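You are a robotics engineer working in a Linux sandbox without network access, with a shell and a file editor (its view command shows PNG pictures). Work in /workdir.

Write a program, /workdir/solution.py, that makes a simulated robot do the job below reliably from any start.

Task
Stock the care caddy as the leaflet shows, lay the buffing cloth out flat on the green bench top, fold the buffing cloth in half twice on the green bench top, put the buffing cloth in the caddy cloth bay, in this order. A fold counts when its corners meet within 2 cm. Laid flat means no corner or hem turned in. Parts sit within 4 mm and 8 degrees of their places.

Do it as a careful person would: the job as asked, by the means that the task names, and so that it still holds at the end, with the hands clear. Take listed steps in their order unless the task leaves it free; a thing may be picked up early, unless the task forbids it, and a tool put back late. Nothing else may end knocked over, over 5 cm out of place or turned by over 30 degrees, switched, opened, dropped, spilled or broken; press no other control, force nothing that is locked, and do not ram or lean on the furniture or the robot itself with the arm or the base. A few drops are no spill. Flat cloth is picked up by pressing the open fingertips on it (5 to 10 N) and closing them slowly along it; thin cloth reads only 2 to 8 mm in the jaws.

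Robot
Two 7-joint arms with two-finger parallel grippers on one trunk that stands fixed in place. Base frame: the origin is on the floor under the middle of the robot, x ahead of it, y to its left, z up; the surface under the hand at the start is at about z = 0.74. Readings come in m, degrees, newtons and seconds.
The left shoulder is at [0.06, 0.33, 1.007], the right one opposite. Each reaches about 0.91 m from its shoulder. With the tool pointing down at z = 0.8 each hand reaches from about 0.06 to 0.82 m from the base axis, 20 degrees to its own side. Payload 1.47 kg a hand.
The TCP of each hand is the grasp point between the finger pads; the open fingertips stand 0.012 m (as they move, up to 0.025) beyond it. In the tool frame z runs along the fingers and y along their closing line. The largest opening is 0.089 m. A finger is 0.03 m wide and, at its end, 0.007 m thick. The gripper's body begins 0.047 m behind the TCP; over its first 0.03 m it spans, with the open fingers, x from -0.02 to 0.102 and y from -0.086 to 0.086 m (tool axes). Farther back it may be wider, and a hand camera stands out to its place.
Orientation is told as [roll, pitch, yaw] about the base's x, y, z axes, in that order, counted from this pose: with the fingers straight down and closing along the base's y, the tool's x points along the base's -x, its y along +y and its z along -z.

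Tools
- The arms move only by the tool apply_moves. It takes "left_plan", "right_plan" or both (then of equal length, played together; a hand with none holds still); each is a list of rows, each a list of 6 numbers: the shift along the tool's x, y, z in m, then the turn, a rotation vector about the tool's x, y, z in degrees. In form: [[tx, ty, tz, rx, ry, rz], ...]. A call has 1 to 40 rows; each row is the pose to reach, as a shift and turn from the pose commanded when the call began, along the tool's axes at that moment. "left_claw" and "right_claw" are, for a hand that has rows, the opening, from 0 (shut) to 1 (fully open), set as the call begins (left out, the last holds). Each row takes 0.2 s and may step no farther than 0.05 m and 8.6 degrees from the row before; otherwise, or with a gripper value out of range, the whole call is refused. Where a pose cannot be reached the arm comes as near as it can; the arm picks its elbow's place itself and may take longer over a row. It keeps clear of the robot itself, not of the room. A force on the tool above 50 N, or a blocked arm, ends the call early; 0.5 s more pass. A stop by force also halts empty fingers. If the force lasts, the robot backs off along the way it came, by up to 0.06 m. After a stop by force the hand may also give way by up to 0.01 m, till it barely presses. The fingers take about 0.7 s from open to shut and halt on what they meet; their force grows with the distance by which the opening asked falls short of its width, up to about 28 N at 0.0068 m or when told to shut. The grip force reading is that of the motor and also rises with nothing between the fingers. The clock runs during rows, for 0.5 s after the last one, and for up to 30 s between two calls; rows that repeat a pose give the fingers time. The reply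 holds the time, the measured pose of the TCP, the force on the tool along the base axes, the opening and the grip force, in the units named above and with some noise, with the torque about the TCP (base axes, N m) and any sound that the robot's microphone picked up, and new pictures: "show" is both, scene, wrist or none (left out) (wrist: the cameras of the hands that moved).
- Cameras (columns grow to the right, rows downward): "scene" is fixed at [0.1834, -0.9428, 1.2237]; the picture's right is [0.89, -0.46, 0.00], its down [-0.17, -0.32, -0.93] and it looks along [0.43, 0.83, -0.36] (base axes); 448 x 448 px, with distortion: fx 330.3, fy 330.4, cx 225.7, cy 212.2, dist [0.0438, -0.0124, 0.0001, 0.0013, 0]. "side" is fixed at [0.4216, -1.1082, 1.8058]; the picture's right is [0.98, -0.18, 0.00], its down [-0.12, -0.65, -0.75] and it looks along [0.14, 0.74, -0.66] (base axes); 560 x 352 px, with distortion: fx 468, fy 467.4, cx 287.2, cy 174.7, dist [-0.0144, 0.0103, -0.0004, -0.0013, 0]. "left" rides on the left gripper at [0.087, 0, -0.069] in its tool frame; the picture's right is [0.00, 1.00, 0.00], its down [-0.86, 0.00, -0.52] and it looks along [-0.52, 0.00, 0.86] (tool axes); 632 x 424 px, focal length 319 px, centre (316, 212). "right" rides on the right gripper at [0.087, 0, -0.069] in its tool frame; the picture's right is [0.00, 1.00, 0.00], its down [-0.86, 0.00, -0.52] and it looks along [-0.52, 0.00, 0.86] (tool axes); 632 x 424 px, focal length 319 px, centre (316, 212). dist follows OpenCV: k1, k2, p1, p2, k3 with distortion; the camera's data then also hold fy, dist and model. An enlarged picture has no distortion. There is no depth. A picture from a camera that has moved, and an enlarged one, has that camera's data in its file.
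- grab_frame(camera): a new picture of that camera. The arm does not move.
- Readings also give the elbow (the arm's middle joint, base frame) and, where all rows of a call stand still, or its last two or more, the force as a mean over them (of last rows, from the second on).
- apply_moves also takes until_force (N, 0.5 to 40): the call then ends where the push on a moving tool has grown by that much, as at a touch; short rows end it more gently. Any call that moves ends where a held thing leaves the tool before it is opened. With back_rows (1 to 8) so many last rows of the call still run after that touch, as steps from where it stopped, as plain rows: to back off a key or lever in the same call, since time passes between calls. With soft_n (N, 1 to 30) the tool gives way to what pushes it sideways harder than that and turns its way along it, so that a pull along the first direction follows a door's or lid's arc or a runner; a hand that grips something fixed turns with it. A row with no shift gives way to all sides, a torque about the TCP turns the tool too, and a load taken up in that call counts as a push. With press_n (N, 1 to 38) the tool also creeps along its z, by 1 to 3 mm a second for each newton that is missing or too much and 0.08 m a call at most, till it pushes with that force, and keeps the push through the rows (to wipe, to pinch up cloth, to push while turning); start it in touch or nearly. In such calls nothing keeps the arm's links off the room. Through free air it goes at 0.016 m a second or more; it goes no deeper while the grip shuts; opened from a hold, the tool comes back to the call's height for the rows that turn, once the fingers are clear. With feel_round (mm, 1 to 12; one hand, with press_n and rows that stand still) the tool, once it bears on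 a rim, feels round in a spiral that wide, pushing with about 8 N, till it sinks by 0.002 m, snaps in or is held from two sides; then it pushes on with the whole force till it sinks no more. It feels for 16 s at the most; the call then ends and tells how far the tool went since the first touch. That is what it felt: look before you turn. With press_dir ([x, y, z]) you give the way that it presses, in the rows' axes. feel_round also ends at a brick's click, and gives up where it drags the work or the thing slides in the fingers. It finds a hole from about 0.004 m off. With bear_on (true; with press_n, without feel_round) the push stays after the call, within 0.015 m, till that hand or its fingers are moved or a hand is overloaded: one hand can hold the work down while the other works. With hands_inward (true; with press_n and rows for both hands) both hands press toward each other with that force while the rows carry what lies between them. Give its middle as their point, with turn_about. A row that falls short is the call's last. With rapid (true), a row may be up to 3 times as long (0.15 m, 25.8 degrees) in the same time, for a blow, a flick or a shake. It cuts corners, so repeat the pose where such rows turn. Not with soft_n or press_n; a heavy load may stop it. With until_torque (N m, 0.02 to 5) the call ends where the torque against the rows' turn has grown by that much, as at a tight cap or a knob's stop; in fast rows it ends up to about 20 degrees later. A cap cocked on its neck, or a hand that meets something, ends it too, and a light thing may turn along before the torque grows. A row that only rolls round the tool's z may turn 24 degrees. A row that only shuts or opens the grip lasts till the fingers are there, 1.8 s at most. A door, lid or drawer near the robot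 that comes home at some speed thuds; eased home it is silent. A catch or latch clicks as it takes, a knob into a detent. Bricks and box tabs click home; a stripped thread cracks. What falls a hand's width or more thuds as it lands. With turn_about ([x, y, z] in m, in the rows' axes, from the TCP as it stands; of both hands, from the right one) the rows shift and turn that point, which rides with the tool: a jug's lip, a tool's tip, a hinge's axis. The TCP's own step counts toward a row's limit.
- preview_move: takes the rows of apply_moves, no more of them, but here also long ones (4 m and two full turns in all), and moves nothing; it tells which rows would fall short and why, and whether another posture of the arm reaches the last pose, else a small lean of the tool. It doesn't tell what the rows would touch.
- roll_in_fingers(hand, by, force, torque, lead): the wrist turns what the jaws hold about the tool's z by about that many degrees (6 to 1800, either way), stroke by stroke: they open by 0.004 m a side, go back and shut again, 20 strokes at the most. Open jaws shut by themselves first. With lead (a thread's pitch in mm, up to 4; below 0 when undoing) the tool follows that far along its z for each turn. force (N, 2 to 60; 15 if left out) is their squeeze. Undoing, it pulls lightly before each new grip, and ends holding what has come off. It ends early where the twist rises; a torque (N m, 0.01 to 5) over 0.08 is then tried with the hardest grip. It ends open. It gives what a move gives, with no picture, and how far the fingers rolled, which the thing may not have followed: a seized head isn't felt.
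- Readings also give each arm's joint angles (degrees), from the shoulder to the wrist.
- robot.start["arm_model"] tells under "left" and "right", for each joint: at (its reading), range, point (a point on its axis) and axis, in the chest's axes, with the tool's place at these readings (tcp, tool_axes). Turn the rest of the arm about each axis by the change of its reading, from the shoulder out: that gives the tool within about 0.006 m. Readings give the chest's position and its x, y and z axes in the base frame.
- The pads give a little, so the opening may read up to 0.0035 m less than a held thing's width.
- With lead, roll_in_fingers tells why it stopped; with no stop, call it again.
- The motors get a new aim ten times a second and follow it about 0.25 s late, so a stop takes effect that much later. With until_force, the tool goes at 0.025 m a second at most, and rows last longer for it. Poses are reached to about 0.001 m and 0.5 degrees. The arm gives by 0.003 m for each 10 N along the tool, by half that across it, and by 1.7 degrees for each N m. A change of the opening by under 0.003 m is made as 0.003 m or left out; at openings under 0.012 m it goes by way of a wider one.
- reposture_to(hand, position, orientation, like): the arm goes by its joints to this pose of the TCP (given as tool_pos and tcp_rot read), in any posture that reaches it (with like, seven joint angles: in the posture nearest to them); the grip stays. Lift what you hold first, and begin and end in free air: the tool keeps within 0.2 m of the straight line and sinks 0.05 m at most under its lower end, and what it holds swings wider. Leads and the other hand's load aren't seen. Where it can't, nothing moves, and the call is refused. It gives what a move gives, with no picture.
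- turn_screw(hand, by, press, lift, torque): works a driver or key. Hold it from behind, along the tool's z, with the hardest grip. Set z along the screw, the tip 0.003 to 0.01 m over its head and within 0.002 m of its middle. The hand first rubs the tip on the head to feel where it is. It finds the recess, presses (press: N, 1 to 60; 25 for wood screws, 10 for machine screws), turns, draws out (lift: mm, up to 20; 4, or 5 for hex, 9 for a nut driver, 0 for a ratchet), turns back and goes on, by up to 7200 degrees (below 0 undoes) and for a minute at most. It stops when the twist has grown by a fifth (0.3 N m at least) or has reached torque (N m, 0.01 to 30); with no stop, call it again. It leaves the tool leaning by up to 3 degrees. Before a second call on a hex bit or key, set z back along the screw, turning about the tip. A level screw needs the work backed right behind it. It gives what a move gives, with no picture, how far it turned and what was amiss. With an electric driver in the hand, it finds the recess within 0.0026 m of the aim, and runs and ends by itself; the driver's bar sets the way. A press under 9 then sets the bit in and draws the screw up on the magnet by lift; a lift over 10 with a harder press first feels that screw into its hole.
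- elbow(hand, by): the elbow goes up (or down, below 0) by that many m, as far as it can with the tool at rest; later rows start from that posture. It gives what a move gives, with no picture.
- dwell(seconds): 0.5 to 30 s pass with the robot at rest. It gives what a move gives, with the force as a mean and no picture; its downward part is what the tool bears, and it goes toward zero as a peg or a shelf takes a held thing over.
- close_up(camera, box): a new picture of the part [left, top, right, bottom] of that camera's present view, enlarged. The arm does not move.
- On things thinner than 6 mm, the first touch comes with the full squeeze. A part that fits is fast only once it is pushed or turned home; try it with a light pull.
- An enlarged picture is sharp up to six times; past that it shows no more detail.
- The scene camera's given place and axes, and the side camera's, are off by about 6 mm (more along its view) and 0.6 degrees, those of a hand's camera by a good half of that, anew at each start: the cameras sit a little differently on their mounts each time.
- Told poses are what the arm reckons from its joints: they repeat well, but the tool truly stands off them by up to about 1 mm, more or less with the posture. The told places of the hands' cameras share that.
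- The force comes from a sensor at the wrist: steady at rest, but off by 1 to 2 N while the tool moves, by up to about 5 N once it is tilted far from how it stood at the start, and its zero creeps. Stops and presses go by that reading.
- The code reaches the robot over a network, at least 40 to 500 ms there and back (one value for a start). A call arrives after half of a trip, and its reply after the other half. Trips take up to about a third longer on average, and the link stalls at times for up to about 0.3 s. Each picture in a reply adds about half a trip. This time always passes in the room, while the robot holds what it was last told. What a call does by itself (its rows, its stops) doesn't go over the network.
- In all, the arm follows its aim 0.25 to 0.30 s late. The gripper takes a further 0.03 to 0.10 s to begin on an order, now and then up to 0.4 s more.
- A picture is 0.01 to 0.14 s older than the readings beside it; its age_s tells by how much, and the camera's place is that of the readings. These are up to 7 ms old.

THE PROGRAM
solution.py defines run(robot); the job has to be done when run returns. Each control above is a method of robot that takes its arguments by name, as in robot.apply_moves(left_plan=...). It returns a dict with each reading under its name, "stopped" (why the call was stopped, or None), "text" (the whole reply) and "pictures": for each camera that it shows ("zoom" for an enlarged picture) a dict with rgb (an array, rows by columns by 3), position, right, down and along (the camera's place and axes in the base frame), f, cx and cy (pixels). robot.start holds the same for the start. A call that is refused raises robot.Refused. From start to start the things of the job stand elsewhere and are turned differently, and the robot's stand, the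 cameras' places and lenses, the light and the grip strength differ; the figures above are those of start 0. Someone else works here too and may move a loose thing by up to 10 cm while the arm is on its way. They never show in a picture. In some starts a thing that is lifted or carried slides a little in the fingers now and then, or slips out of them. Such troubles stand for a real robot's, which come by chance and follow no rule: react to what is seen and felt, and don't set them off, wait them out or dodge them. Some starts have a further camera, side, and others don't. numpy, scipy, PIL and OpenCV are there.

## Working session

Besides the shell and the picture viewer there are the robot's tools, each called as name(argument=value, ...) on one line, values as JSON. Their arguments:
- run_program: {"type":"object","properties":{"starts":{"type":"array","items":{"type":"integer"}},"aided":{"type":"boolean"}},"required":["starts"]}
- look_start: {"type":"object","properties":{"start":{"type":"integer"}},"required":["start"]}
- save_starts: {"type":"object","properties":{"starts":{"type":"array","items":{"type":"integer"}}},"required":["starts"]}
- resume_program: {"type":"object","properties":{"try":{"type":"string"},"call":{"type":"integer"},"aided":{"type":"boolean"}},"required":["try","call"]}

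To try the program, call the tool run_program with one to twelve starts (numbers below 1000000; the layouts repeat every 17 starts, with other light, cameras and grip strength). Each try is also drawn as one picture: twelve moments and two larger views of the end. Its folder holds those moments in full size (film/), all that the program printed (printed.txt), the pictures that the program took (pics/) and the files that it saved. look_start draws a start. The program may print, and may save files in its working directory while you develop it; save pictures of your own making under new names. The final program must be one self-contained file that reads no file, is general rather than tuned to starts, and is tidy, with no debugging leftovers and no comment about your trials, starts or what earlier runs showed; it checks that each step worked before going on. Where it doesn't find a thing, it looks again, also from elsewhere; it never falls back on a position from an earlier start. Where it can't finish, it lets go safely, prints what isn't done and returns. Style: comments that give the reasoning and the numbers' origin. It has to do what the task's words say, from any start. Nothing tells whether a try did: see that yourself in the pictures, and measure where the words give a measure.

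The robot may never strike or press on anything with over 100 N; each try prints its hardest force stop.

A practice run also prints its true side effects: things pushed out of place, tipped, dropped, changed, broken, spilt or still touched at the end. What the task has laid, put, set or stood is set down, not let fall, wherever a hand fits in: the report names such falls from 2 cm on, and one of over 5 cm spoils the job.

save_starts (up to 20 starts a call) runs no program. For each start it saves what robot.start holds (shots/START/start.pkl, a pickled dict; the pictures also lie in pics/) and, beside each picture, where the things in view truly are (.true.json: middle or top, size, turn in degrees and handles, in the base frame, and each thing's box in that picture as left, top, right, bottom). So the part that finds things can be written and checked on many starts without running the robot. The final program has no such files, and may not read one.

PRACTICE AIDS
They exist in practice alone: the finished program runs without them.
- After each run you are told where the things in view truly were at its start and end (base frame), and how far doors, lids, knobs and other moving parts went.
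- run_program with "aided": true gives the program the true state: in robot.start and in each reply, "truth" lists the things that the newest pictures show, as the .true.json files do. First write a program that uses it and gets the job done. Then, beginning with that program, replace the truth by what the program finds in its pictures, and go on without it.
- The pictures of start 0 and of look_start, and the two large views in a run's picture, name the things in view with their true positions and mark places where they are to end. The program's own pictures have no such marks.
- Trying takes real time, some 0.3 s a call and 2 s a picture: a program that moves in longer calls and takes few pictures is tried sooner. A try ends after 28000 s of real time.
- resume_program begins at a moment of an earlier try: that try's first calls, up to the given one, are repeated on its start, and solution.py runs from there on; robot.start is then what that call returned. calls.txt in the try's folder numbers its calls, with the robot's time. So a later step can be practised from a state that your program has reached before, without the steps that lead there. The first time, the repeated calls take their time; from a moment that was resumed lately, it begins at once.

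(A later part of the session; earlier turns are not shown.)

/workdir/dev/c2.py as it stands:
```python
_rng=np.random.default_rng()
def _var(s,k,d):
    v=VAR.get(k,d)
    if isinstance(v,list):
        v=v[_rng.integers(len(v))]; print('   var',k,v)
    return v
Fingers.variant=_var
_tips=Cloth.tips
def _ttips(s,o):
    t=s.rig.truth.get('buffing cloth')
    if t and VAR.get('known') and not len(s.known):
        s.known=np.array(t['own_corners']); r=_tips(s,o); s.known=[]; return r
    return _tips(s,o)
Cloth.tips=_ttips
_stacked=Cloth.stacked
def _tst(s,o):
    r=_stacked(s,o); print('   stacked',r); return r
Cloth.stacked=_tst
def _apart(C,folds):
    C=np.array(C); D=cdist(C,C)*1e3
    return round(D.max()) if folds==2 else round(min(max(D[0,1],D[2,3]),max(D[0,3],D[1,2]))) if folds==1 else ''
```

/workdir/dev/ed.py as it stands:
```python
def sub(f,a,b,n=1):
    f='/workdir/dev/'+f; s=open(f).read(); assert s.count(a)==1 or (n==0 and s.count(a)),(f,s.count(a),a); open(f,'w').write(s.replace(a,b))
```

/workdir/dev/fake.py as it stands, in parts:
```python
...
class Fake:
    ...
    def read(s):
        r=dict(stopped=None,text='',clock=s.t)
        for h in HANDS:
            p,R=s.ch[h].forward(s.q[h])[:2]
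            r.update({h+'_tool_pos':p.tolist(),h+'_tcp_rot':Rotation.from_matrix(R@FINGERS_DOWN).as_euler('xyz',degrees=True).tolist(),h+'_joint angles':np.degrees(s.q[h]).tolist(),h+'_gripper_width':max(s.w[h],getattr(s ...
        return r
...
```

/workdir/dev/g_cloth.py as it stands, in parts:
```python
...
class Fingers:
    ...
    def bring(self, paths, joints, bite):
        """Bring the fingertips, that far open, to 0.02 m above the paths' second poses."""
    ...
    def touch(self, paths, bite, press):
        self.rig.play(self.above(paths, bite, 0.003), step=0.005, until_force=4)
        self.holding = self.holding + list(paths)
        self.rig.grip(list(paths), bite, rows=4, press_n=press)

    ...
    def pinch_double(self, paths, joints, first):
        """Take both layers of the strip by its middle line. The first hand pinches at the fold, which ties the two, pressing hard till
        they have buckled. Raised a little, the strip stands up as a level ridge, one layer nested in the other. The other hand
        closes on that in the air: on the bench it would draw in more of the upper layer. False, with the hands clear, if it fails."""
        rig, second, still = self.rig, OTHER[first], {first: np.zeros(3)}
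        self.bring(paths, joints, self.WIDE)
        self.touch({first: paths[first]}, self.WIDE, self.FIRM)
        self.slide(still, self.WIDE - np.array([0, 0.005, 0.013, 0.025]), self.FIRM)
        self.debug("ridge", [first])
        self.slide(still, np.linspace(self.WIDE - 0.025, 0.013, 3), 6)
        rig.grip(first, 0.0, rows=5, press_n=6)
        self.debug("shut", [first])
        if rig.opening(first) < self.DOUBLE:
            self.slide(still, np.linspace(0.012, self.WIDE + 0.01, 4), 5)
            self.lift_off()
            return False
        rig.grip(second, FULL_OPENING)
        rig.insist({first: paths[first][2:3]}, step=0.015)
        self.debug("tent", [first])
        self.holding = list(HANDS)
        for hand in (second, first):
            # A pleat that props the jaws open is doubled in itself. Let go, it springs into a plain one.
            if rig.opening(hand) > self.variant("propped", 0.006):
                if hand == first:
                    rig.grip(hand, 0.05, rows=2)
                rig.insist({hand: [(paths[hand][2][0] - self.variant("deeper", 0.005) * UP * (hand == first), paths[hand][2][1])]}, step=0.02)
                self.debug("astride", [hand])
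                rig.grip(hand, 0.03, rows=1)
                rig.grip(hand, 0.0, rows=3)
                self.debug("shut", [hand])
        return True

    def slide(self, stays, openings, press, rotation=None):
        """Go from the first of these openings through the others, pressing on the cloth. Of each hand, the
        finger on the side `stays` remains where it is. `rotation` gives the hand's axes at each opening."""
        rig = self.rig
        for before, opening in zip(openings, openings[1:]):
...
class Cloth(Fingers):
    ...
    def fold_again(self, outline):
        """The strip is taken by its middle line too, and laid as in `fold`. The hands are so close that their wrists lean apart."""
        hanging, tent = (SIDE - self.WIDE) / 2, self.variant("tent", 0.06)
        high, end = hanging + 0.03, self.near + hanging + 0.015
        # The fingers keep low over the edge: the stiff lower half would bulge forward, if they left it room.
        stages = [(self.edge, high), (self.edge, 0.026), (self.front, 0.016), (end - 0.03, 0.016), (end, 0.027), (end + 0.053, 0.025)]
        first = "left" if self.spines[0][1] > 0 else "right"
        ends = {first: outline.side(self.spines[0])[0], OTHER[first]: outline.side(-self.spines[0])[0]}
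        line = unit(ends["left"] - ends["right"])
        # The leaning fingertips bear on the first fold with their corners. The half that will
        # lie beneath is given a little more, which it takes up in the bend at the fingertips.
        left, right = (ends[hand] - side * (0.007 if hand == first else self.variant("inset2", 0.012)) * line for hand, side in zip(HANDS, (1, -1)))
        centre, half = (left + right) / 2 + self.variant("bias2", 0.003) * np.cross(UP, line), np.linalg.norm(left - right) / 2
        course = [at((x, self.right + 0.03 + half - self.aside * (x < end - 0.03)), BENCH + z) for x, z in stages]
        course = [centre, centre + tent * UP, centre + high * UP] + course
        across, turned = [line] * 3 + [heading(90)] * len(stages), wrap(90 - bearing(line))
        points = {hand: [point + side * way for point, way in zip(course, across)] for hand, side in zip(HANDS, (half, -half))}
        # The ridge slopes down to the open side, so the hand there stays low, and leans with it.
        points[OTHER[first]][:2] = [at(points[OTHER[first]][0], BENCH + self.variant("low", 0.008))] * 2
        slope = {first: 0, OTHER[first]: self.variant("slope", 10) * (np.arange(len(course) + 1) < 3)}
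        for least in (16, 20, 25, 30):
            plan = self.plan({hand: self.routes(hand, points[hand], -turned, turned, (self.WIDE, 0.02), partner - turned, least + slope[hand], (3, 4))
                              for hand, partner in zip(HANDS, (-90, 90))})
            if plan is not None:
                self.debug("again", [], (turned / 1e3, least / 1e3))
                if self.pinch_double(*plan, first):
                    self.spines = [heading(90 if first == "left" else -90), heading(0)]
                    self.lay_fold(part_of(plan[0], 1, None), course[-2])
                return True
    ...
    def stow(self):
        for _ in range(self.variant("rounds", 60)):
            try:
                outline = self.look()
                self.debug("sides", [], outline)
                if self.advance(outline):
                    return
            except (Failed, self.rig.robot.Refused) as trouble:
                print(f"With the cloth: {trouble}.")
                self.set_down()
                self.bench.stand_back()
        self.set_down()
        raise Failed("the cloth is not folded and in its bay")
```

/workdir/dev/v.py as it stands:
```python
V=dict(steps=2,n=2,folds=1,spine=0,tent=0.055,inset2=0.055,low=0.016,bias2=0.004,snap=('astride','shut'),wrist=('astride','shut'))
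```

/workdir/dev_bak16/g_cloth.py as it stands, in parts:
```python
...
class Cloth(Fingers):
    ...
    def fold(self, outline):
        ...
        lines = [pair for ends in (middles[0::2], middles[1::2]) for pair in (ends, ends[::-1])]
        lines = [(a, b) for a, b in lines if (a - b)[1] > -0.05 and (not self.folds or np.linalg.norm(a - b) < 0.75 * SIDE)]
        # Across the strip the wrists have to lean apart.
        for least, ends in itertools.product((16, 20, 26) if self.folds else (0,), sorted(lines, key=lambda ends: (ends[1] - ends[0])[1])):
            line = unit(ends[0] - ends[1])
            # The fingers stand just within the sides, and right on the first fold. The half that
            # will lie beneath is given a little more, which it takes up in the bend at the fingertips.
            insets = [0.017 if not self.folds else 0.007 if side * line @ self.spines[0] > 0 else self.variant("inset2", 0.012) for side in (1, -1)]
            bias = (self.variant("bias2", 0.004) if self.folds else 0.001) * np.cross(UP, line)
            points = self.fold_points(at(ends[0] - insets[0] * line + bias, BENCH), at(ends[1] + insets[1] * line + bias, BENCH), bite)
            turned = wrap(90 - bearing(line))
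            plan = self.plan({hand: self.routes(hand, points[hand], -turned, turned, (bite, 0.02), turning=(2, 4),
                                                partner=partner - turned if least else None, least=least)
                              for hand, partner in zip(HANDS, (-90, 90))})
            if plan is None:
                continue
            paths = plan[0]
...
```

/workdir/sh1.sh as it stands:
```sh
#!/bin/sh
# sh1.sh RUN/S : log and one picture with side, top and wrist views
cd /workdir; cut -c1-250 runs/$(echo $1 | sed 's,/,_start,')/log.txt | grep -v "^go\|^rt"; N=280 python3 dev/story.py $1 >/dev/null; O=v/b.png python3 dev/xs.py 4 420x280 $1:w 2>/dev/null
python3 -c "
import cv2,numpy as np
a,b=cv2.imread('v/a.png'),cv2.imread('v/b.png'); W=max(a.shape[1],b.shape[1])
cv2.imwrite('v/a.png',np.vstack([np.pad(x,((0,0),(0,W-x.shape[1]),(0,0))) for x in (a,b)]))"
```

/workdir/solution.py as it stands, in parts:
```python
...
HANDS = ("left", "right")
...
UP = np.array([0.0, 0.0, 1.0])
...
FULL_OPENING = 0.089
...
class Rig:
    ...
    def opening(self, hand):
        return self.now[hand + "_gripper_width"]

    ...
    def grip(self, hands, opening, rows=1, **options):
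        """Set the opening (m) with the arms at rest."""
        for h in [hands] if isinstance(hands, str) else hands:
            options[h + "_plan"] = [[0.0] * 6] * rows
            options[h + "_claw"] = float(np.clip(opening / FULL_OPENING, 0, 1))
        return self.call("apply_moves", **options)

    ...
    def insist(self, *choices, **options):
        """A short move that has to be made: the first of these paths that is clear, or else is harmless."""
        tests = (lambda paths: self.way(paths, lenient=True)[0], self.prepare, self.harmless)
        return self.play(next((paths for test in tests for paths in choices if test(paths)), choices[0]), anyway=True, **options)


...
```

resume_program(try="103_start75", call=243, aided=true)

```text
start 75: the program ran to its end; ended at 529 s after 69 calls; force stops 0; side effects: none; picture: runs/122_start75/film.png
truly, at the start (base frame, m): guitar polish bottle middle [0.365, -0.163, 0.796], turned -120.0 degrees; lemon oil bottle middle [0.333, -0.273, 0.789], turned 77.0 degrees; fret paste tin middle [0.32, 0.146, 0.753], turned -50.0 degrees; string cleaner stick middle [0.285, -0.28, 0.78], turned -107.0 degrees; fret eraser middle [0.343, -0.029, 0.754], turned 161.0 degrees; dusting brush middle [0.342, 0.026, 0.79], turned -79.0 degrees; buffing cloth middle [0.458, 0.246, 0.763], its own corners [[0.409, 0.25, 0.741], [0.428, 0.142, 0.741], [0.392, 0.236, 0.796], [0.547, 0.356, 0.741]], 23% lying open; green bench top top [0.678, 0.135, 0.74], turned 90.0 degrees; caddy cloth bay top [0.532, -0.036, 0.746], turned 90.0 degrees; care caddy middle [0.532, -0.102, 0.757], turned -90.0 degrees; care kit leaflet middle [0.841, -0.05, 0.873], turned -89.0 degrees
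truly, at the end (base frame, m): guitar polish bottle middle [0.598, -0.23, 0.804], turned -121.0 degrees; lemon oil bottle middle [0.598, -0.162, 0.797], turned 136.0 degrees; fret paste tin middle [0.531, -0.231, 0.775], turned 43.0 degrees; string cleaner stick middle [0.536, -0.161, 0.788], turned 173.0 degrees; fret eraser middle [0.467, -0.229, 0.774], turned 90.0 degrees; dusting brush middle [0.473, -0.16, 0.798], turned -80.0 degrees; buffing cloth middle [0.411, 0.207, 0.744], its own corners [[0.348, 0.283, 0.748], [0.344, 0.281, 0.745], [0.347, 0.281, 0.743], [0.346, 0.276, 0.741]], 26% lying open; green bench top top [0.678, 0.135, 0.74], turned 90.0 degrees; caddy cloth bay top [0.532, -0.036, 0.746], turned 90.0 degrees
```

```bash
cd /workdir; ./sh1.sh 122/75
```

```text
{'steps': 2, 'n': 2, 'folds': 1, 'spine': 0, 'tent': 0.055, 'inset2': 0.055, 'low': 0.016, 'bias2': 0.004, 'snap': ('astride', 'shut'), 'wrist': ('astride', 'shut')}
#4 t=433 LOOK folds=1 open=0.51 whole=True bay=0 neat=1 sides [149, 299, 149, 295] stray 6 mid [400, 259] truth [[329, 113, 746], [332, 108, 741], [329, 403, 741], [329, 406, 749]] 0.5 0.755 apart 9
#4 t=433 shift [58, 2, 0] [-91]
#14 t=456 LOOK folds=1 open=0.51 whole=True bay=0 neat=1 sides [298, 148, 296, 150] stray 5 mid [460, 263] truth [[312, 333, 746], [307, 330, 741], [601, 335, 741], [604, 335, 749]] 0.51 0.752 apart 9
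#14 t=456 again [-2, 20]
#24 t=476 ridge r[459, 214, 745] yaw92 ln21 sw-2 F[-1.9, -0.3, 14.4] w34.6
#27 t=482 shut r[460, 209, 747] yaw92 ln21 sw-2 F[1.2, 0.1, 6.9] w8.0
    tc [[316, 310, 746], [311, 308, 741], [601, 319, 741], [604, 318, 749]]
#32 t=485 tent r[455, 205, 794] yaw92 ln20 sw-0 F[0.5, -0.2, -0.5] w7.2
#33 t=486 astride l[455, 273, 763] yaw272 ln30 sw-31 F[-0.1, 0.2, 0.1] w88.9
    tc [[327, 301, 747], [322, 300, 741], [586, 304, 741], [589, 303, 749]]
#37 t=494 shut l[455, 273, 763] yaw272 ln30 sw-31 F[0.0, -0.2, 0.3] w3.4
    tc [[350, 308, 746], [343, 306, 741], [572, 307, 741], [574, 307, 749]]
#41 t=497 astride r[458, 206, 794] yaw92 ln20 sw-0 F[0.5, -0.2, -0.3] w50.2
    tc [[349, 308, 746], [343, 306, 741], [572, 307, 741], [574, 307, 749]]
#45 t=500 shut r[458, 206, 794] yaw92 ln20 sw-0 F[0.5, -0.1, -0.3] w3.4
    tc [[349, 308, 746], [343, 306, 741], [572, 307, 741], [574, 307, 749]]
   0 [[455, 313, 773], [468, 309, 762], [473, 310, 766], [483, 311, 771]] [([455.0, 272.0, 891.0], 0.0034), ([457.0, 207.0, 892.0], 0.0034)]
   1 [[218, 264, 780], [238, 261, 770], [244, 255, 772], [256, 262, 777]] [([225.0, 221.0, 896.0], 0.0034), ([225.0, 153.0, 896.0], 0.0034)]
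   2 [[207, 262, 660], [220, 259, 647], [228, 252, 649], [237, 257, 652]] [([224.0, 220.0, 775.0], 0.0034), ([224.0, 155.0, 776.0], 0.0034)]
   3 [[236, 264, 656], [247, 263, 641], [253, 261, 643], [264, 263, 645]] [([279.0, 220.0, 764.0], 0.0034), ([279.0, 154.0, 764.0], 0.0034)]
   4 [[315, 284, 748], [311, 281, 746], [313, 280, 744], [311, 275, 741]] [([413.0, 221.0, 762.0], 0.0034), ([412.0, 155.0, 761.0], 0.0034)]
   0 [[348, 284, 748], [345, 282, 746], [347, 281, 744], [346, 276, 741]] [([442.0, 220.0, 771.0], 0.0034), ([442.0, 154.0, 771.0], 0.0034)]
#59 t=511 laid l[442, 220, 771] yaw270 ln20 sw-43 F[-0.2, -0.2, -0.7] w3.4 r[442, 154, 771] yaw90 ln20 sw1 F[0.0, -0.1, 0.4] w3.4
#69 t=529 LOOK folds=2 open=0.25 whole=True bay=0 neat=1 sides [150, 147, 144, 150] stray 3 mid [413, 205] truth [[348, 283, 748], [344, 281, 745], [347, 281, 743], [346, 276, 741]] 0.26 0.755 apart 10
```

View /workdir/v/a.png

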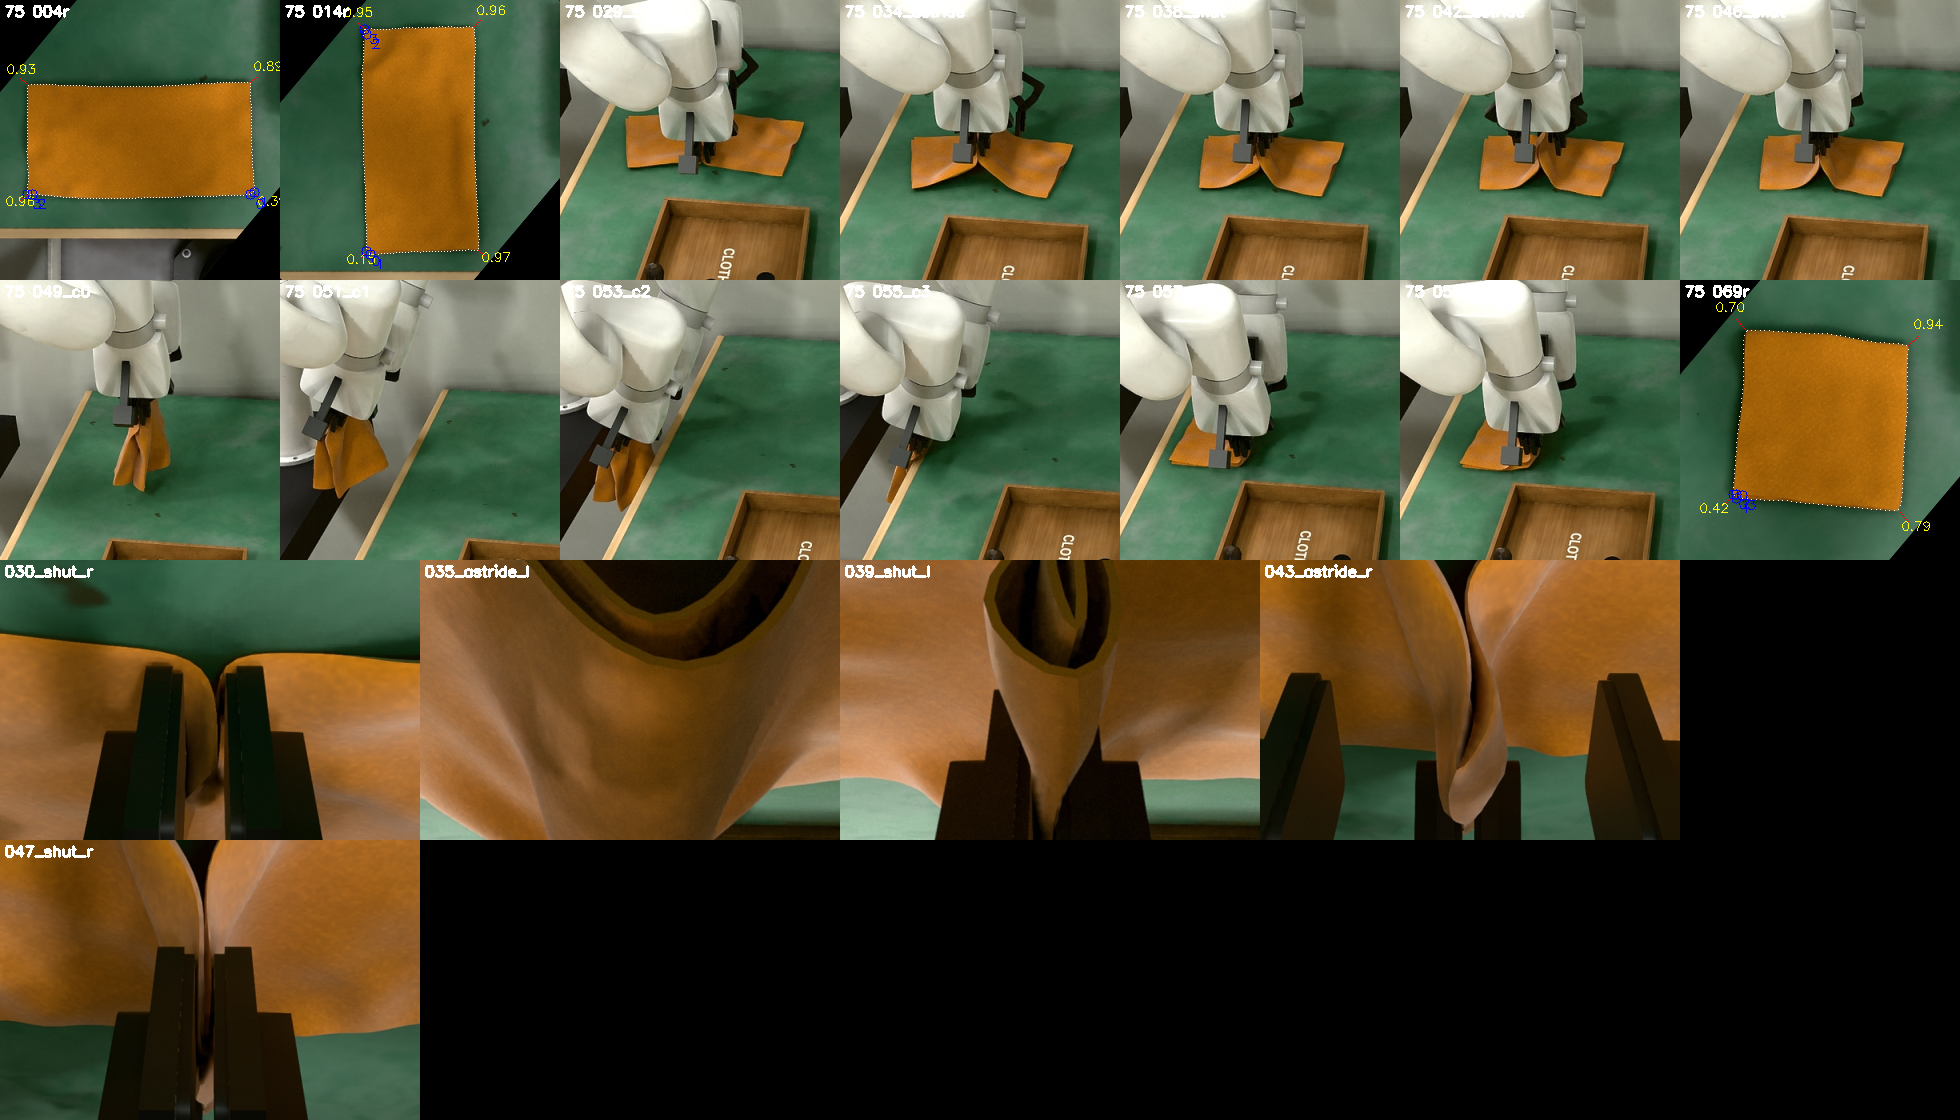

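```bash
cd /workdir/dev && python3 - <<'E'
exec(open('/workdir/dev/ed.py').read())
f='g_cloth.py'
sub(f,'''        self.holding = list(HANDS)
        for hand in (second, first):
            # A pleat that props the jaws open is doubled in itself. Let go, it springs into a plain one.
            if rig.opening(hand) > self.variant("propped", 0.006):
                if hand == first:
                    rig.grip(hand, 0.05, rows=2)
                rig.insist({hand: [(paths[hand][2][0] - self.variant("deeper", 0.005) * UP * (hand == first), paths[hand][2][1])]}, step=0.02)
                self.debug("astride", [hand])
                rig.grip(hand, 0.03, rows=1)
                rig.grip(hand, 0.0, rows=3)
                self.debug("shut", [hand])
        return True
''','''        self.holding = list(HANDS)

        def close_on_ridge(hand, opening, deeper):
            pos, rot = paths[hand][2]
            rig.grip(hand, opening, rows=2)
            rig.insist({hand: [(pos - deeper * UP, rot)]}, step=0.02)
            self.debug("astride", [hand])
            rig.grip(hand, 0.03, rows=1)
            rig.grip(hand, 0.0, rows=3)
            self.debug("shut", [hand])
            return rig.opening(hand) > self.PLEAT

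        # A pleat that props the jaws open is doubled in itself. Let go, it springs into a plain one.
        if any(close_on_ridge(second, FULL_OPENING, deeper) for deeper in (0, 0.01)) and rig.opening(first) > self.variant("propped", 0.005):
            close_on_ridge(first, 0.05, 0.005)
        return True
''')
sub(f,'''        rig.grip(second, FULL_OPENING)
        rig.insist({first''','''        rig.insist({first''')
sub(f,'''        self.bring(paths, joints, self.WIDE)
        self.touch({first''','''        self.bring(paths, joints, self.WIDE)
        rig.grip(second, FULL_OPENING)
        self.touch({first''')
sub(f,'self.variant("tent", 0.06)','self.variant("tent", 0.055)')
sub(f,'self.variant("inset2", 0.012)','self.variant("inset2", 0.055)')
sub(f,'self.variant("bias2", 0.003)','self.variant("bias2", 0.004)')
sub(f,'self.variant("low", 0.008)','self.variant("low", 0.016)')
sub(f,'(16, 20, 25, 30)','(20, 25, 30)')
sub(f,'self.variant("rounds", 60)','self.variant("rounds", 150)')
E
cd .. && echo "VAR.update(loop=1,real=2100,tent=[0.048,0.058])" > dev/v.py; ./mk.sh quiet.py r1.py c1.py c2.py v.py; cp solution.py /tmp/s.py; ./mk.sh >/dev/null;  W=fw A="[0]" timeout 100 python3 dev/t_plan.py 1 | cut -c1-200; cp /tmp/s.py solution.py
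```

```text
3044 ../solution.py

start 1 0.378 0.014 [ 0.827 -0.004  0.382]
  wipefar view r [-0.06 -0.03]  wipe [625, 268, 0] [625, 54, 0] -> True cpu0.7 sim24 rep2
  wipenear view r [-0.06 -0.03]  wipe [471, 268, 180] [471, 54, 180] -> True cpu0.7 sim29 rep2
  wipec0 view r [-0.06 -0.03]  wipe [452, 267, 135] -> True cpu1.0 sim31 rep3
  wipec1 view r [-0.06 -0.03]  wipe [452, 55, -135] -> True cpu0.7 sim25 rep2
  wipec2 view r [-0.06 -0.03]  wipe [664, 55, -45] -> True cpu0.7 sim18 rep0
  wipec3 view r [-0.06 -0.03]  wipe [664, 267, 45] -> True cpu1.9 sim26 rep2
  fold1 view r [-0.06 -0.03]  fold [0]   l:yaw270 ln0 sw-33 r:yaw270 ln0 sw-3   l:yaw270 ln0 sw-42 r:yaw270 ln0 sw-1 -> True cpu1.8 sim46 rep7
  turn view r [0.02 0.02]  shift [-90] -> True cpu0.5 sim23 rep0
  fold2 view r [0.02 0.01]  again [0, 20]   r:yaw90 ln20 sw-2   l:yaw270 ln30 sw-35   l:yaw270 ln20 sw-39 r:yaw90 ln20 sw1 -> True cpu1.3 sim49 rep3
  felt view r [ 0.03 -0.  ] FELT -> True cpu0.4 sim24 rep0
  bay view r [ 0.03 -0.  ]  away [0, 0]   r:yaw270 ln2 sw-3   r:yaw270 ln0 sw2 -> True cpu1.5 sim37 rep0
  felt view r [ 0.03 -0.  ] FELT -> True cpu0.4 sim21 rep1
```

run_program(starts=[119,120,122,124,126,128,129,131,133,134,135,138], aided=true)

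```text
start 119: the program ran to its end; ended at 1336 s after 597 calls; force stops 0; side effects: none; picture: runs/123_start119/film.png
truly, at the start (base frame, m): guitar polish bottle middle [0.393, -0.368, 0.796], turned -91.0 degrees; lemon oil bottle middle [0.301, -0.284, 0.789], turned 161.0 degrees; fret paste tin middle [0.343, -0.108, 0.753], turned 46.0 degrees; string cleaner stick middle [0.376, -0.268, 0.78], turned 46.0 degrees; fret eraser middle [0.445, 0.059, 0.754], turned -123.0 degrees; dusting brush middle [0.466, -0.008, 0.79], turned -83.0 degrees; buffing cloth middle [0.529, 0.203, 0.759], its own corners [[0.486, 0.209, 0.741], [0.553, 0.142, 0.741], [0.571, 0.15, 0.801], [0.548, 0.329, 0.742]], 25% lying open; green bench top top [0.677, 0.035, 0.74], turned 90.0 degrees; caddy cloth bay top [0.532, -0.136, 0.746], turned 90.0 degrees; care caddy middle [0.532, -0.202, 0.757], turned -90.0 degrees
truly, at the end (base frame, m): guitar polish bottle middle [0.599, -0.33, 0.804], turned -91.0 degrees; lemon oil bottle middle [0.598, -0.261, 0.797], turned 163.0 degrees; fret paste tin middle [0.531, -0.33, 0.775], turned -144.0 degrees; string cleaner stick middle [0.536, -0.261, 0.788], turned 126.0 degrees; fret eraser middle [0.466, -0.327, 0.774], turned -90.0 degrees; dusting brush middle [0.471, -0.259, 0.798], turned -120.0 degrees; buffing cloth middle [0.491, 0.122, 0.745], its own corners [[0.597, -0.011, 0.76], [0.385, -0.017, 0.751], [0.337, 0.253, 0.759], [0.569, 0.255, 0.745]], 77% lying open; green bench top top [0.677, 0.035, 0.74], turned 90.0 degrees; caddy cloth bay top [0.532, -0.136, 0.746], turned 90.0 degrees; care caddy middle [0.532, -0.202, 0.757], turned -90.0 degrees; preamp valve middle [0.631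, -0.66, 0.786], turned -90.0 degrees; power valve middle [0.695, -0.66, 0.801], turned -90.0 degrees; preamp valve middle [0.631, -0.724, 0.786], turned -90.0 degrees
solution.py:2990: RuntimeWarning: invalid value encountered in arccos
  if tag not in ('carried','open','op','up'): print(f"#{s.rig.n} t={r['clock']:.0f} {tag}",*[f"{h[0]}{f(s.fingertip(h))} yaw{bearing(-s.rig.pose(h)[1][:,0])%360:.0f} ln{np.degrees(np.arccos(-s.rig.pose(h)[1][2,2])):.0f} sw{np.degrees(Chain.swivel(s.rig.chain[h].forward(s.rig.joints()[h])[2])):.0f} F{r[h+'_wrist_force']} w{r[h+'_gripper_width']*1e3:.1f}" for h in hands],*[f(x) for x in a])

start 120: the program ran to its end; ended at 1383 s after 639 calls; force stops 0; side effects: none; picture: runs/123_start120/film.png
truly, at the start (base frame, m): guitar polish bottle middle [0.472, -0.277, 0.796], turned -102.0 degrees; lemon oil bottle middle [0.44, -0.167, 0.789], turned 165.0 degrees; fret paste tin middle [0.452, 0.079, 0.753], turned -10.0 degrees; string cleaner stick middle [0.455, -0.377, 0.78], turned -75.0 degrees; fret eraser middle [0.649, 0.032, 0.754], turned 3.0 degrees; dusting brush middle [0.504, -0.018, 0.79], turned -80.0 degrees; buffing cloth middle [0.573, 0.195, 0.76], its own corners [[0.522, 0.193, 0.741], [0.558, 0.101, 0.741], [0.502, 0.182, 0.759], [0.661, 0.281, 0.741]], 21% lying open; green bench top top [0.777, 0.035, 0.74], turned 90.0 degrees; caddy cloth bay top [0.632, -0.136, 0.746], turned 90.0 degrees; care caddy middle [0.632, -0.202, 0.757], turned -90.0 degrees
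truly, at the end (base frame, m): guitar polish bottle middle [0.699, -0.33, 0.804], turned -102.0 degrees; lemon oil bottle middle [0.699, -0.261, 0.797], turned -135.0 degrees; fret paste tin middle [0.633, -0.33, 0.775], turned 69.0 degrees; string cleaner stick middle [0.637, -0.262, 0.788], turned -66.0 degrees; fret eraser middle [0.566, -0.328, 0.774], turned 90.0 degrees; dusting brush middle [0.571, -0.259, 0.798], turned -120.0 degrees; buffing cloth middle [0.556, 0.22, 0.749], its own corners [[0.553, 0.37, 0.741], [0.561, 0.152, 0.745], [0.574, 0.176, 0.741], [0.561, 0.345, 0.746]], 36% lying open; green bench top top [0.777, 0.035, 0.74], turned 90.0 degrees; caddy cloth bay top [0.632, -0.136, 0.746], turned 90.0 degrees; care caddy middle [0.632, -0.202, 0.757], turned -90.0 degrees

start 122: the program ran to its end; ended at 1436 s after 716 calls; force stops 0; side effects: none; picture: runs/123_start122/film.png
truly, at the start (base frame, m): guitar polish bottle middle [0.301, -0.248, 0.796], turned -48.0 degrees; lemon oil bottle middle [0.368, -0.177, 0.789], turned 104.0 degrees; fret paste tin middle [0.392, 0.165, 0.753], turned 108.0 degrees; string cleaner stick middle [0.344, -0.328, 0.78], turned 72.0 degrees; fret eraser middle [0.383, -0.397, 0.754], turned -46.0 degrees; dusting brush middle [0.424, 0.021, 0.79], turned -87.0 degrees; buffing cloth middle [0.555, 0.188, 0.762], its own corners [[0.511, 0.191, 0.741], [0.57, 0.113, 0.741], [0.512, 0.174, 0.767], [0.63, 0.291, 0.741]], 23% lying open; green bench top top [0.677, 0.035, 0.74], turned 90.0 degrees; caddy cloth bay top [0.532, -0.136, 0.746], turned 90.0 degrees; care caddy middle [0.532, -0.202, 0.757], turned -90.0 degrees
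truly, at the end (base frame, m): guitar polish bottle middle [0.599, -0.329, 0.804], turned -49.0 degrees; lemon oil bottle middle [0.598, -0.262, 0.797], turned 164.0 degrees; fret paste tin middle [0.531, -0.33, 0.775], turned 92.0 degrees; string cleaner stick middle [0.537, -0.262, 0.788], turned 55.0 degrees; fret eraser middle [0.467, -0.328, 0.774], turned -90.0 degrees; dusting brush middle [0.472, -0.261, 0.798], turned -47.0 degrees; buffing cloth middle [0.468, 0.164, 0.743], its own corners [[0.613, 0.237, 0.742], [0.61, 0.238, 0.741], [0.319, 0.225, 0.744], [0.323, 0.229, 0.747]], 50% lying open; green bench top top [0.677, 0.035, 0.74], turned 90.0 degrees; caddy cloth bay top [0.532, -0.136, 0.746], turned 90.0 degrees; care caddy middle [0.532, -0.202, 0.757], turned -90.0 degrees

start 124: the program ran to its end; ended at 1477 s after 797 calls; force stops 0; side effects: none; picture: runs/123_start124/film.png
truly, at the start (base frame, m): guitar polish bottle middle [0.313, -0.271, 0.796], turned -43.0 degrees; lemon oil bottle middle [0.381, -0.307, 0.789], turned 110.0 degrees; fret paste tin middle [0.362, -0.105, 0.753], turned -145.0 degrees; string cleaner stick middle [0.324, -0.195, 0.78], turned -144.0 degrees; fret eraser middle [0.461, 0.058, 0.754], turned -138.0 degrees; dusting brush middle [0.373, -0.033, 0.79], turned -64.0 degrees; buffing cloth middle [0.484, 0.199, 0.76], its own corners [[0.437, 0.175, 0.741], [0.489, 0.11, 0.741], [0.421, 0.149, 0.763], [0.538, 0.288, 0.744]], 21% lying open; green bench top top [0.677, 0.085, 0.74], turned 90.0 degrees; caddy cloth bay top [0.532, -0.086, 0.746], turned 90.0 degrees; care caddy middle [0.532, -0.152, 0.757], turned -90.0 degrees
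truly, at the end (base frame, m): guitar polish bottle middle [0.598, -0.279, 0.804], turned -43.0 degrees; lemon oil bottle middle [0.599, -0.212, 0.797], turned 150.0 degrees; fret paste tin middle [0.533, -0.28, 0.775], turned -54.0 degrees; string cleaner stick middle [0.535, -0.212, 0.788], turned -144.0 degrees; fret eraser middle [0.467, -0.278, 0.774], turned -90.0 degrees; dusting brush middle [0.472, -0.209, 0.798], turned -74.0 degrees; buffing cloth middle [0.475, 0.216, 0.742], its own corners [[0.543, 0.355, 0.747], [0.565, 0.061, 0.749], [0.333, 0.078, 0.745], [0.359, 0.349, 0.757]], 86% lying open; green bench top top [0.677, 0.085, 0.74], turned 90.0 degrees; caddy cloth bay top [0.532, -0.086, 0.746], turned 90.0 degrees; care caddy middle [0.532, -0.152, 0.757], turned -90.0 degrees; preamp valve middle [0.631, -0.61, 0.786], turned -90.0 degrees; preamp valve middle [0.631, -0.674, 0.786], turned -90.0 degrees; power valve middle [0.695, -0.61, 0.801], turned -90.0 degrees

start 126: the program ran to its end; ended at 1533 s after 810 calls; force stops 0; side effects: none; picture: runs/123_start126/film.png
truly, at the start (base frame, m): guitar polish bottle middle [0.365, -0.163, 0.796], turned -120.0 degrees; lemon oil bottle middle [0.333, -0.273, 0.789], turned 77.0 degrees; fret paste tin middle [0.32, 0.146, 0.753], turned -50.0 degrees; string cleaner stick middle [0.285, -0.28, 0.78], turned -107.0 degrees; fret eraser middle [0.343, -0.029, 0.754], turned 161.0 degrees; dusting brush middle [0.341, 0.026, 0.79], turned -79.0 degrees; buffing cloth middle [0.458, 0.246, 0.763], its own corners [[0.408, 0.25, 0.741], [0.428, 0.142, 0.741], [0.392, 0.236, 0.796], [0.547, 0.356, 0.741]], 23% lying open; green bench top top [0.677, 0.135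, 0.74], turned 90.0 degrees; caddy cloth bay top [0.532, -0.036, 0.746], turned 90.0 degrees; care caddy middle [0.532, -0.102, 0.757], turned -90.0 degrees
truly, at the end (base frame, m): guitar polish bottle middle [0.598, -0.229, 0.804], turned -120.0 degrees; lemon oil bottle middle [0.597, -0.161, 0.797], turned 137.0 degrees; fret paste tin middle [0.531, -0.229, 0.775], turned 31.0 degrees; string cleaner stick middle [0.535, -0.162, 0.788], turned -27.0 degrees; fret eraser middle [0.465, -0.228, 0.774], turned 90.0 degrees; dusting brush middle [0.472, -0.16, 0.798], turned -79.0 degrees; buffing cloth middle [0.452, 0.279, 0.748], its own corners [[0.492, 0.208, 0.743], [0.452, 0.418, 0.745], [0.46, 0.2, 0.744], [0.434, 0.171, 0.742]], 50% lying open; green bench top top [0.677, 0.135, 0.74], turned 90.0 degrees; caddy cloth bay top [0.532, -0.036, 0.746], turned 90.0 degrees; preamp valve middle [0.631, -0.56, 0.786], turned -90.0 degrees; preamp valve middle [0.631, -0.624, 0.786], turned -90.0 degrees; care caddy middle [0.532, -0.102, 0.757], turned -90.0 degrees; power valve middle [0.695, -0.56, 0.801], turned -90.0 degrees; preamp valve middle [0.695, -0.624, 0.786], turned -90.0 degrees; valve rack middle [0.695, -0.592, 0.751], turned -90.0 degrees; power valve middle [0.759, -0.56, 0.801], turned -90.0 degrees

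start 128: the program ran to its end; ended at 1605 s after 624 calls; force stops 0; side effects: ck polish on the floor; picture: runs/123_start128/film.png
truly, at the start (base frame, m): guitar polish bottle middle [0.325, -0.235, 0.796], turned -103.0 degrees; lemon oil bottle middle [0.396, -0.085, 0.789], turned 178.0 degrees; fret paste tin middle [0.41, 0.039, 0.753], turned -81.0 degrees; string cleaner stick middle [0.389, -0.379, 0.78], turned -171.0 degrees; fret eraser middle [0.394, -0.261, 0.754], turned 81.0 degrees; dusting brush middle [0.327, -0.048, 0.79], turned -78.0 degrees; buffing cloth middle [0.554, 0.154, 0.763], its own corners [[0.513, 0.161, 0.741], [0.555, 0.057, 0.741], [0.507, 0.154, 0.775], [0.632, 0.267, 0.742]], 22% lying open; green bench top top [0.677, 0.035, 0.74], turned 90.0 degrees; caddy cloth bay top [0.532, -0.136, 0.746], turned 90.0 degrees; care caddy middle [0.532, -0.202, 0.757], turned -90.0 degrees; care kit leaflet middle [0.805, -0.159, 0.873], turned -84.0 degrees
truly, at the end (base frame, m): guitar polish bottle middle [0.12, -0.565, 0.018], turned -135.0 degrees; lemon oil bottle middle [0.396, -0.085, 0.789], turned 178.0 degrees; fret paste tin middle [0.414, 0.044, 0.753], turned -61.0 degrees; string cleaner stick middle [0.389, -0.379, 0.78], turned -171.0 degrees; fret eraser middle [0.425, -0.271, 0.754], turned 90.0 degrees; dusting brush middle [0.327, -0.048, 0.79], turned -78.0 degrees; buffing cloth middle [0.571, 0.154, 0.748], its own corners [[0.592, 0.244, 0.744], [0.631, -0.02, 0.75], [0.613, 0.223, 0.749], [0.463, 0.221, 0.741]], 38% lying open; green bench top top [0.677, 0.035, 0.74], turned 90.0 degrees; caddy cloth bay top [0.534, -0.136, 0.746], turned 90.0 degrees; care caddy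 middle [0.534, -0.202, 0.757], turned -90.0 degrees; preamp valve middle [0.631, -0.66, 0.786], turned -90.0 degrees; power valve middle [0.695, -0.66, 0.801], turned -90.0 degrees; preamp valve middle [0.631, -0.724, 0.786], turned -90.0 degrees

start 129: the program ran to its end; ended at 1519 s after 753 calls; force stops 0; side effects: none; picture: runs/123_start129/film.png
truly, at the start (base frame, m): guitar polish bottle middle [0.478, -0.105, 0.796], turned 101.0 degrees; lemon oil bottle middle [0.519, -0.294, 0.789], turned -167.0 degrees; fret paste tin middle [0.491, 0.04, 0.753], turned 52.0 degrees; string cleaner stick middle [0.526, -0.358, 0.78], turned -166.0 degrees; fret eraser middle [0.538, -0.179, 0.754], turned 72.0 degrees; dusting brush middle [0.545, -0.052, 0.79], turned -72.0 degrees; buffing cloth middle [0.668, 0.249, 0.762], its own corners [[0.618, 0.238, 0.741], [0.677, 0.16, 0.741], [0.611, 0.212, 0.769], [0.735, 0.334, 0.743]], 19% lying open; green bench top top [0.827, 0.035, 0.74], turned 90.0 degrees; caddy cloth bay top [0.682, -0.136, 0.746], turned 90.0 degrees; care caddy middle [0.682, -0.202, 0.757], turned -90.0 degrees
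truly, at the end (base frame, m): guitar polish bottle middle [0.749, -0.33, 0.804], turned 101.0 degrees; lemon oil bottle middle [0.749, -0.262, 0.797], turned 162.0 degrees; fret paste tin middle [0.684, -0.33, 0.775], turned -77.0 degrees; string cleaner stick middle [0.687, -0.261, 0.788], turned 176.0 degrees; fret eraser middle [0.616, -0.328, 0.774], turned 90.0 degrees; dusting brush middle [0.623, -0.26, 0.798], turned -112.0 degrees; buffing cloth middle [0.654, 0.132, 0.744], its own corners [[0.732, 0.279, 0.745], [0.51, 0.256, 0.741], [0.544, -0.026, 0.762], [0.745, 0.06, 0.751]], 78% lying open; green bench top top [0.827, 0.035, 0.74], turned 90.0 degrees; caddy cloth bay top [0.682, -0.136, 0.746], turned 90.0 degrees; care caddy middle [0.682, -0.202, 0.757], turned -90.0 degrees
solution.py:2990: RuntimeWarning: invalid value encountered in arccos
  if tag not in ('carried','open','op','up'): print(f"#{s.rig.n} t={r['clock']:.0f} {tag}",*[f"{h[0]}{f(s.fingertip(h))} yaw{bearing(-s.rig.pose(h)[1][:,0])%360:.0f} ln{np.degrees(np.arccos(-s.rig.pose(h)[1][2,2])):.0f} sw{np.degrees(Chain.swivel(s.rig.chain[h].forward(s.rig.joints()[h])[2])):.0f} F{r[h+'_wrist_force']} w{r[h+'_gripper_width']*1e3:.1f}" for h in hands],*[f(x) for x in a])

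start 131: the program ran to its end; ended at 1388 s after 634 calls; force stops 0; side effects: none; picture: runs/123_start131/film.png
truly, at the start (base frame, m): guitar polish bottle middle [0.301, -0.18, 0.796], turned 37.0 degrees; lemon oil bottle middle [0.37, -0.057, 0.789], turned 36.0 degrees; fret paste tin middle [0.308, 0.043, 0.753], turned 35.0 degrees; string cleaner stick middle [0.31, -0.047, 0.78], turned 146.0 degrees; fret eraser middle [0.356, 0.217, 0.754], turned -167.0 degrees; dusting brush middle [0.421, 0.234, 0.79], turned -113.0 degrees; buffing cloth middle [0.554, 0.369, 0.765], its own corners [[0.506, 0.347, 0.741], [0.6, 0.295, 0.741], [0.508, 0.337, 0.797], [0.563, 0.488, 0.741]], 19% lying open; green bench top top [0.677, 0.235, 0.74], turned 90.0 degrees; caddy cloth bay top [0.532, 0.064, 0.746], turned 90.0 degrees; care caddy middle [0.532, -0.002, 0.757], turned -90.0 degrees; care kit leaflet middle [0.813, 0.095, 0.873], turned -70.0 degrees
truly, at the end (base frame, m): guitar polish bottle middle [0.598, -0.129, 0.804], turned 37.0 degrees; lemon oil bottle middle [0.598, -0.061, 0.797], turned 56.0 degrees; fret paste tin middle [0.532, -0.131, 0.775], turned 142.0 degrees; string cleaner stick middle [0.536, -0.062, 0.788], turned 148.0 degrees; fret eraser middle [0.466, -0.129, 0.774], turned -90.0 degrees; dusting brush middle [0.473, -0.06, 0.798], turned -83.0 degrees; buffing cloth middle [0.442, 0.318, 0.743], its own corners [[0.532, 0.27, 0.767], [0.508, 0.448, 0.743], [0.302, 0.455, 0.741], [0.307, 0.218, 0.749]], 72% lying open; green bench top top [0.677, 0.235, 0.74], turned 90.0 degrees; caddy cloth bay top [0.532, 0.064, 0.746], turned 90.0 degrees; preamp valve middle [0.631, -0.46, 0.786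], turned -90.0 degrees; preamp valve middle [0.631, -0.524, 0.786], turned -90.0 degrees; power valve middle [0.695, -0.46, 0.801], turned -90.0 degrees; preamp valve middle [0.695, -0.524, 0.786], turned -90.0 degrees; valve rack middle [0.695, -0.492, 0.751], turned -90.0 degrees; power valve middle [0.759, -0.46, 0.801], turned -90.0 degrees; rectifier valve middle [0.759, -0.524, 0.793], turned -90.0 degrees

start 133: the program ran to its end; ended at 1288 s after 642 calls; force stops 0; side effects: none; picture: runs/123_start133/film.png
truly, at the start (base frame, m): guitar polish bottle middle [0.514, -0.398, 0.796], turned -117.0 degrees; lemon oil bottle middle [0.544, -0.291, 0.789], turned 84.0 degrees; fret paste tin middle [0.502, -0.145, 0.753], turned -29.0 degrees; string cleaner stick middle [0.48, -0.262, 0.78], turned -48.0 degrees; fret eraser middle [0.54, -0.241, 0.754], turned -159.0 degrees; dusting brush middle [0.477, -0.01, 0.79], turned -126.0 degrees; buffing cloth middle [0.665, 0.206, 0.757], its own corners [[0.62, 0.21, 0.741], [0.648, 0.113, 0.741], [0.64, 0.216, 0.748], [0.681, 0.338, 0.741]], 22% lying open; green bench top top [0.827, 0.035, 0.74], turned 90.0 degrees; caddy cloth bay top [0.682, -0.136, 0.746], turned 90.0 degrees; care caddy middle [0.682, -0.202, 0.757], turned -90.0 degrees
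truly, at the end (base frame, m): guitar polish bottle middle [0.749, -0.329, 0.804], turned -116.0 degrees; lemon oil bottle middle [0.749, -0.262, 0.797], turned 144.0 degrees; fret paste tin middle [0.682, -0.329, 0.775], turned 111.0 degrees; string cleaner stick middle [0.685, -0.262, 0.788], turned -137.0 degrees; fret eraser middle [0.615, -0.328, 0.774], turned -90.0 degrees; dusting brush middle [0.622, -0.259, 0.798], turned -165.0 degrees; buffing cloth middle [0.701, 0.152, 0.747], its own corners [[0.535, 0.153, 0.758], [0.754, 0.326, 0.751], [0.672, 0.188, 0.742], [0.738, 0.067, 0.744]], 47% lying open; green bench top top [0.827, 0.035, 0.74], turned 90.0 degrees; caddy cloth bay top [0.682, -0.136, 0.746], turned 90.0 degrees; care caddy middle [0.682, -0.202, 0.757], turned -90.0 degrees

start 134: the program ran to its end; ended at 1375 s after 699 calls; force stops 0; side effects: none; picture: runs/123_start134/film.png
truly, at the start (base frame, m): guitar polish bottle middle [0.327, -0.288, 0.796], turned 5.0 degrees; lemon oil bottle middle [0.269, -0.314, 0.789], turned 17.0 degrees; fret paste tin middle [0.312, -0.213, 0.753], turned -35.0 degrees; string cleaner stick middle [0.241, -0.244, 0.78], turned -46.0 degrees; fret eraser middle [0.261, -0.005, 0.754], turned 46.0 degrees; dusting brush middle [0.355, 0.096, 0.79], turned -52.0 degrees; buffing cloth middle [0.472, 0.24, 0.764], its own corners [[0.431, 0.229, 0.741], [0.485, 0.145, 0.741], [0.425, 0.237, 0.784], [0.522, 0.361, 0.741]], 19% lying open; green bench top top [0.627, 0.085, 0.74], turned 90.0 degrees; caddy cloth bay top [0.482, -0.086, 0.746], turned 90.0 degrees; care caddy middle [0.482, -0.152, 0.757], turned -90.0 degrees; care kit leaflet middle [0.746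, 0.042, 0.873], turned -85.0 degrees
truly, at the end (base frame, m): guitar polish bottle middle [0.549, -0.279, 0.804], turned 6.0 degrees; lemon oil bottle middle [0.548, -0.212, 0.797], turned 18.0 degrees; fret paste tin middle [0.481, -0.279, 0.775], turned 62.0 degrees; string cleaner stick middle [0.486, -0.211, 0.788], turned -16.0 degrees; fret eraser middle [0.416, -0.277, 0.774], turned 90.0 degrees; dusting brush middle [0.422, -0.21, 0.798], turned -92.0 degrees; buffing cloth middle [0.457, 0.215, 0.742], its own corners [[0.308, 0.069, 0.741], [0.325, 0.351, 0.742], [0.603, 0.359, 0.747], [0.591, 0.082, 0.759]], 98% lying open; green bench top top [0.627, 0.085, 0.74], turned 90.0 degrees; caddy cloth bay top [0.482, -0.086, 0.746], turned 90.0 degrees; care caddy middle [0.482, -0.152, 0.757], turned -90.0 degrees; preamp valve middle [0.581, -0.61, 0.786], turned -90.0 degrees; power valve middle [0.645, -0.61, 0.801], turned -90.0 degrees; preamp valve middle [0.581, -0.674, 0.786], turned -90.0 degrees; power valve middle [0.709, -0.61, 0.801], turned -90.0 degrees; valve rack middle [0.645, -0.642, 0.751], turned -90.0 degrees

start 135: the program ran to its end; ended at 1430 s after 728 calls; force stops 0; side effects: none; picture: runs/123_start135/film.png
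truly, at the start (base frame, m): guitar polish bottle middle [0.512, -0.39, 0.796], turned 53.0 degrees; lemon oil bottle middle [0.607, 0.042, 0.789], turned -81.0 degrees; fret paste tin middle [0.48, -0.098, 0.753], turned 61.0 degrees; string cleaner stick middle [0.548, -0.098, 0.78], turned -133.0 degrees; fret eraser middle [0.514, -0.233, 0.754], turned -36.0 degrees; dusting brush middle [0.524, 0.08, 0.79], turned -102.0 degrees; buffing cloth middle [0.684, 0.25, 0.758], its own corners [[0.646, 0.248, 0.741], [0.682, 0.154, 0.741], [0.631, 0.237, 0.741], [0.78, 0.337, 0.741]], 25% lying open; green bench top top [0.827, 0.035, 0.74], turned 90.0 degrees; caddy cloth bay top [0.682, -0.136, 0.746], turned 90.0 degrees; care caddy middle [0.682, -0.202, 0.757], turned -90.0 degrees
truly, at the end (base frame, m): guitar polish bottle middle [0.749, -0.33, 0.804], turned 53.0 degrees; lemon oil bottle middle [0.748, -0.263, 0.797], turned -21.0 degrees; fret paste tin middle [0.683, -0.331, 0.775], turned 171.0 degrees; string cleaner stick middle [0.687, -0.262, 0.788], turned -133.0 degrees; fret eraser middle [0.617, -0.327, 0.774], turned -91.0 degrees; dusting brush middle [0.622, -0.259, 0.798], turned -142.0 degrees; buffing cloth middle [0.594, 0.229, 0.75], its own corners [[0.589, 0.363, 0.744], [0.586, 0.35, 0.741], [0.603, 0.244, 0.741], [0.618, 0.231, 0.741]], 30% lying open; green bench top top [0.827, 0.035, 0.74], turned 90.0 degrees; caddy cloth bay top [0.682, -0.136, 0.746], turned 90.0 degrees; care caddy middle [0.682, -0.202, 0.757], turned -90.0 degrees

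start 138: the program ran to its end; ended at 1488 s after 717 calls; force stops 0; side effects: none; picture: runs/123_start138/film.png
truly, at the start (base frame, m): guitar polish bottle middle [0.354, -0.129, 0.796], turned 0.0 degrees; lemon oil bottle middle [0.486, 0.029, 0.789], turned -49.0 degrees; fret paste tin middle [0.429, -0.204, 0.753], turned -172.0 degrees; string cleaner stick middle [0.405, -0.314, 0.78], turned -56.0 degrees; fret eraser middle [0.359, 0.0, 0.754], turned -66.0 degrees; dusting brush middle [0.546, 0.051, 0.79], turned -124.0 degrees; buffing cloth middle [0.515, 0.221, 0.758], its own corners [[0.478, 0.229, 0.741], [0.504, 0.122, 0.741], [0.451, 0.195, 0.745], [0.596, 0.329, 0.741]], 23% lying open; green bench top top [0.727, 0.035, 0.74], turned 90.0 degrees; caddy cloth bay top [0.582, -0.136, 0.746], turned 90.0 degrees; care caddy middle [0.582, -0.202, 0.757], turned -90.0 degrees
truly, at the end (base frame, m): guitar polish bottle middle [0.648, -0.331, 0.804], turned -1.0 degrees; lemon oil bottle middle [0.649, -0.261, 0.797], turned 10.0 degrees; fret paste tin middle [0.583, -0.328, 0.775], turned -55.0 degrees; string cleaner stick middle [0.585, -0.262, 0.788], turned -56.0 degrees; fret eraser middle [0.517, -0.328, 0.774], turned -90.0 degrees; dusting brush middle [0.522, -0.259, 0.798], turned -85.0 degrees; buffing cloth middle [0.55, 0.182, 0.746], its own corners [[0.385, 0.179, 0.741], [0.578, 0.331, 0.761], [0.482, 0.206, 0.741], [0.57, -0.01, 0.741]], 61% lying open; green bench top top [0.727, 0.035, 0.74], turned 90.0 degrees; caddy cloth bay top [0.582, -0.136, 0.746], turned 90.0 degrees; care caddy middle [0.582, -0.202, 0.757], turned -90.0 degrees; preamp valve middle [0.681, -0.66, 0.786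], turned -90.0 degrees
```

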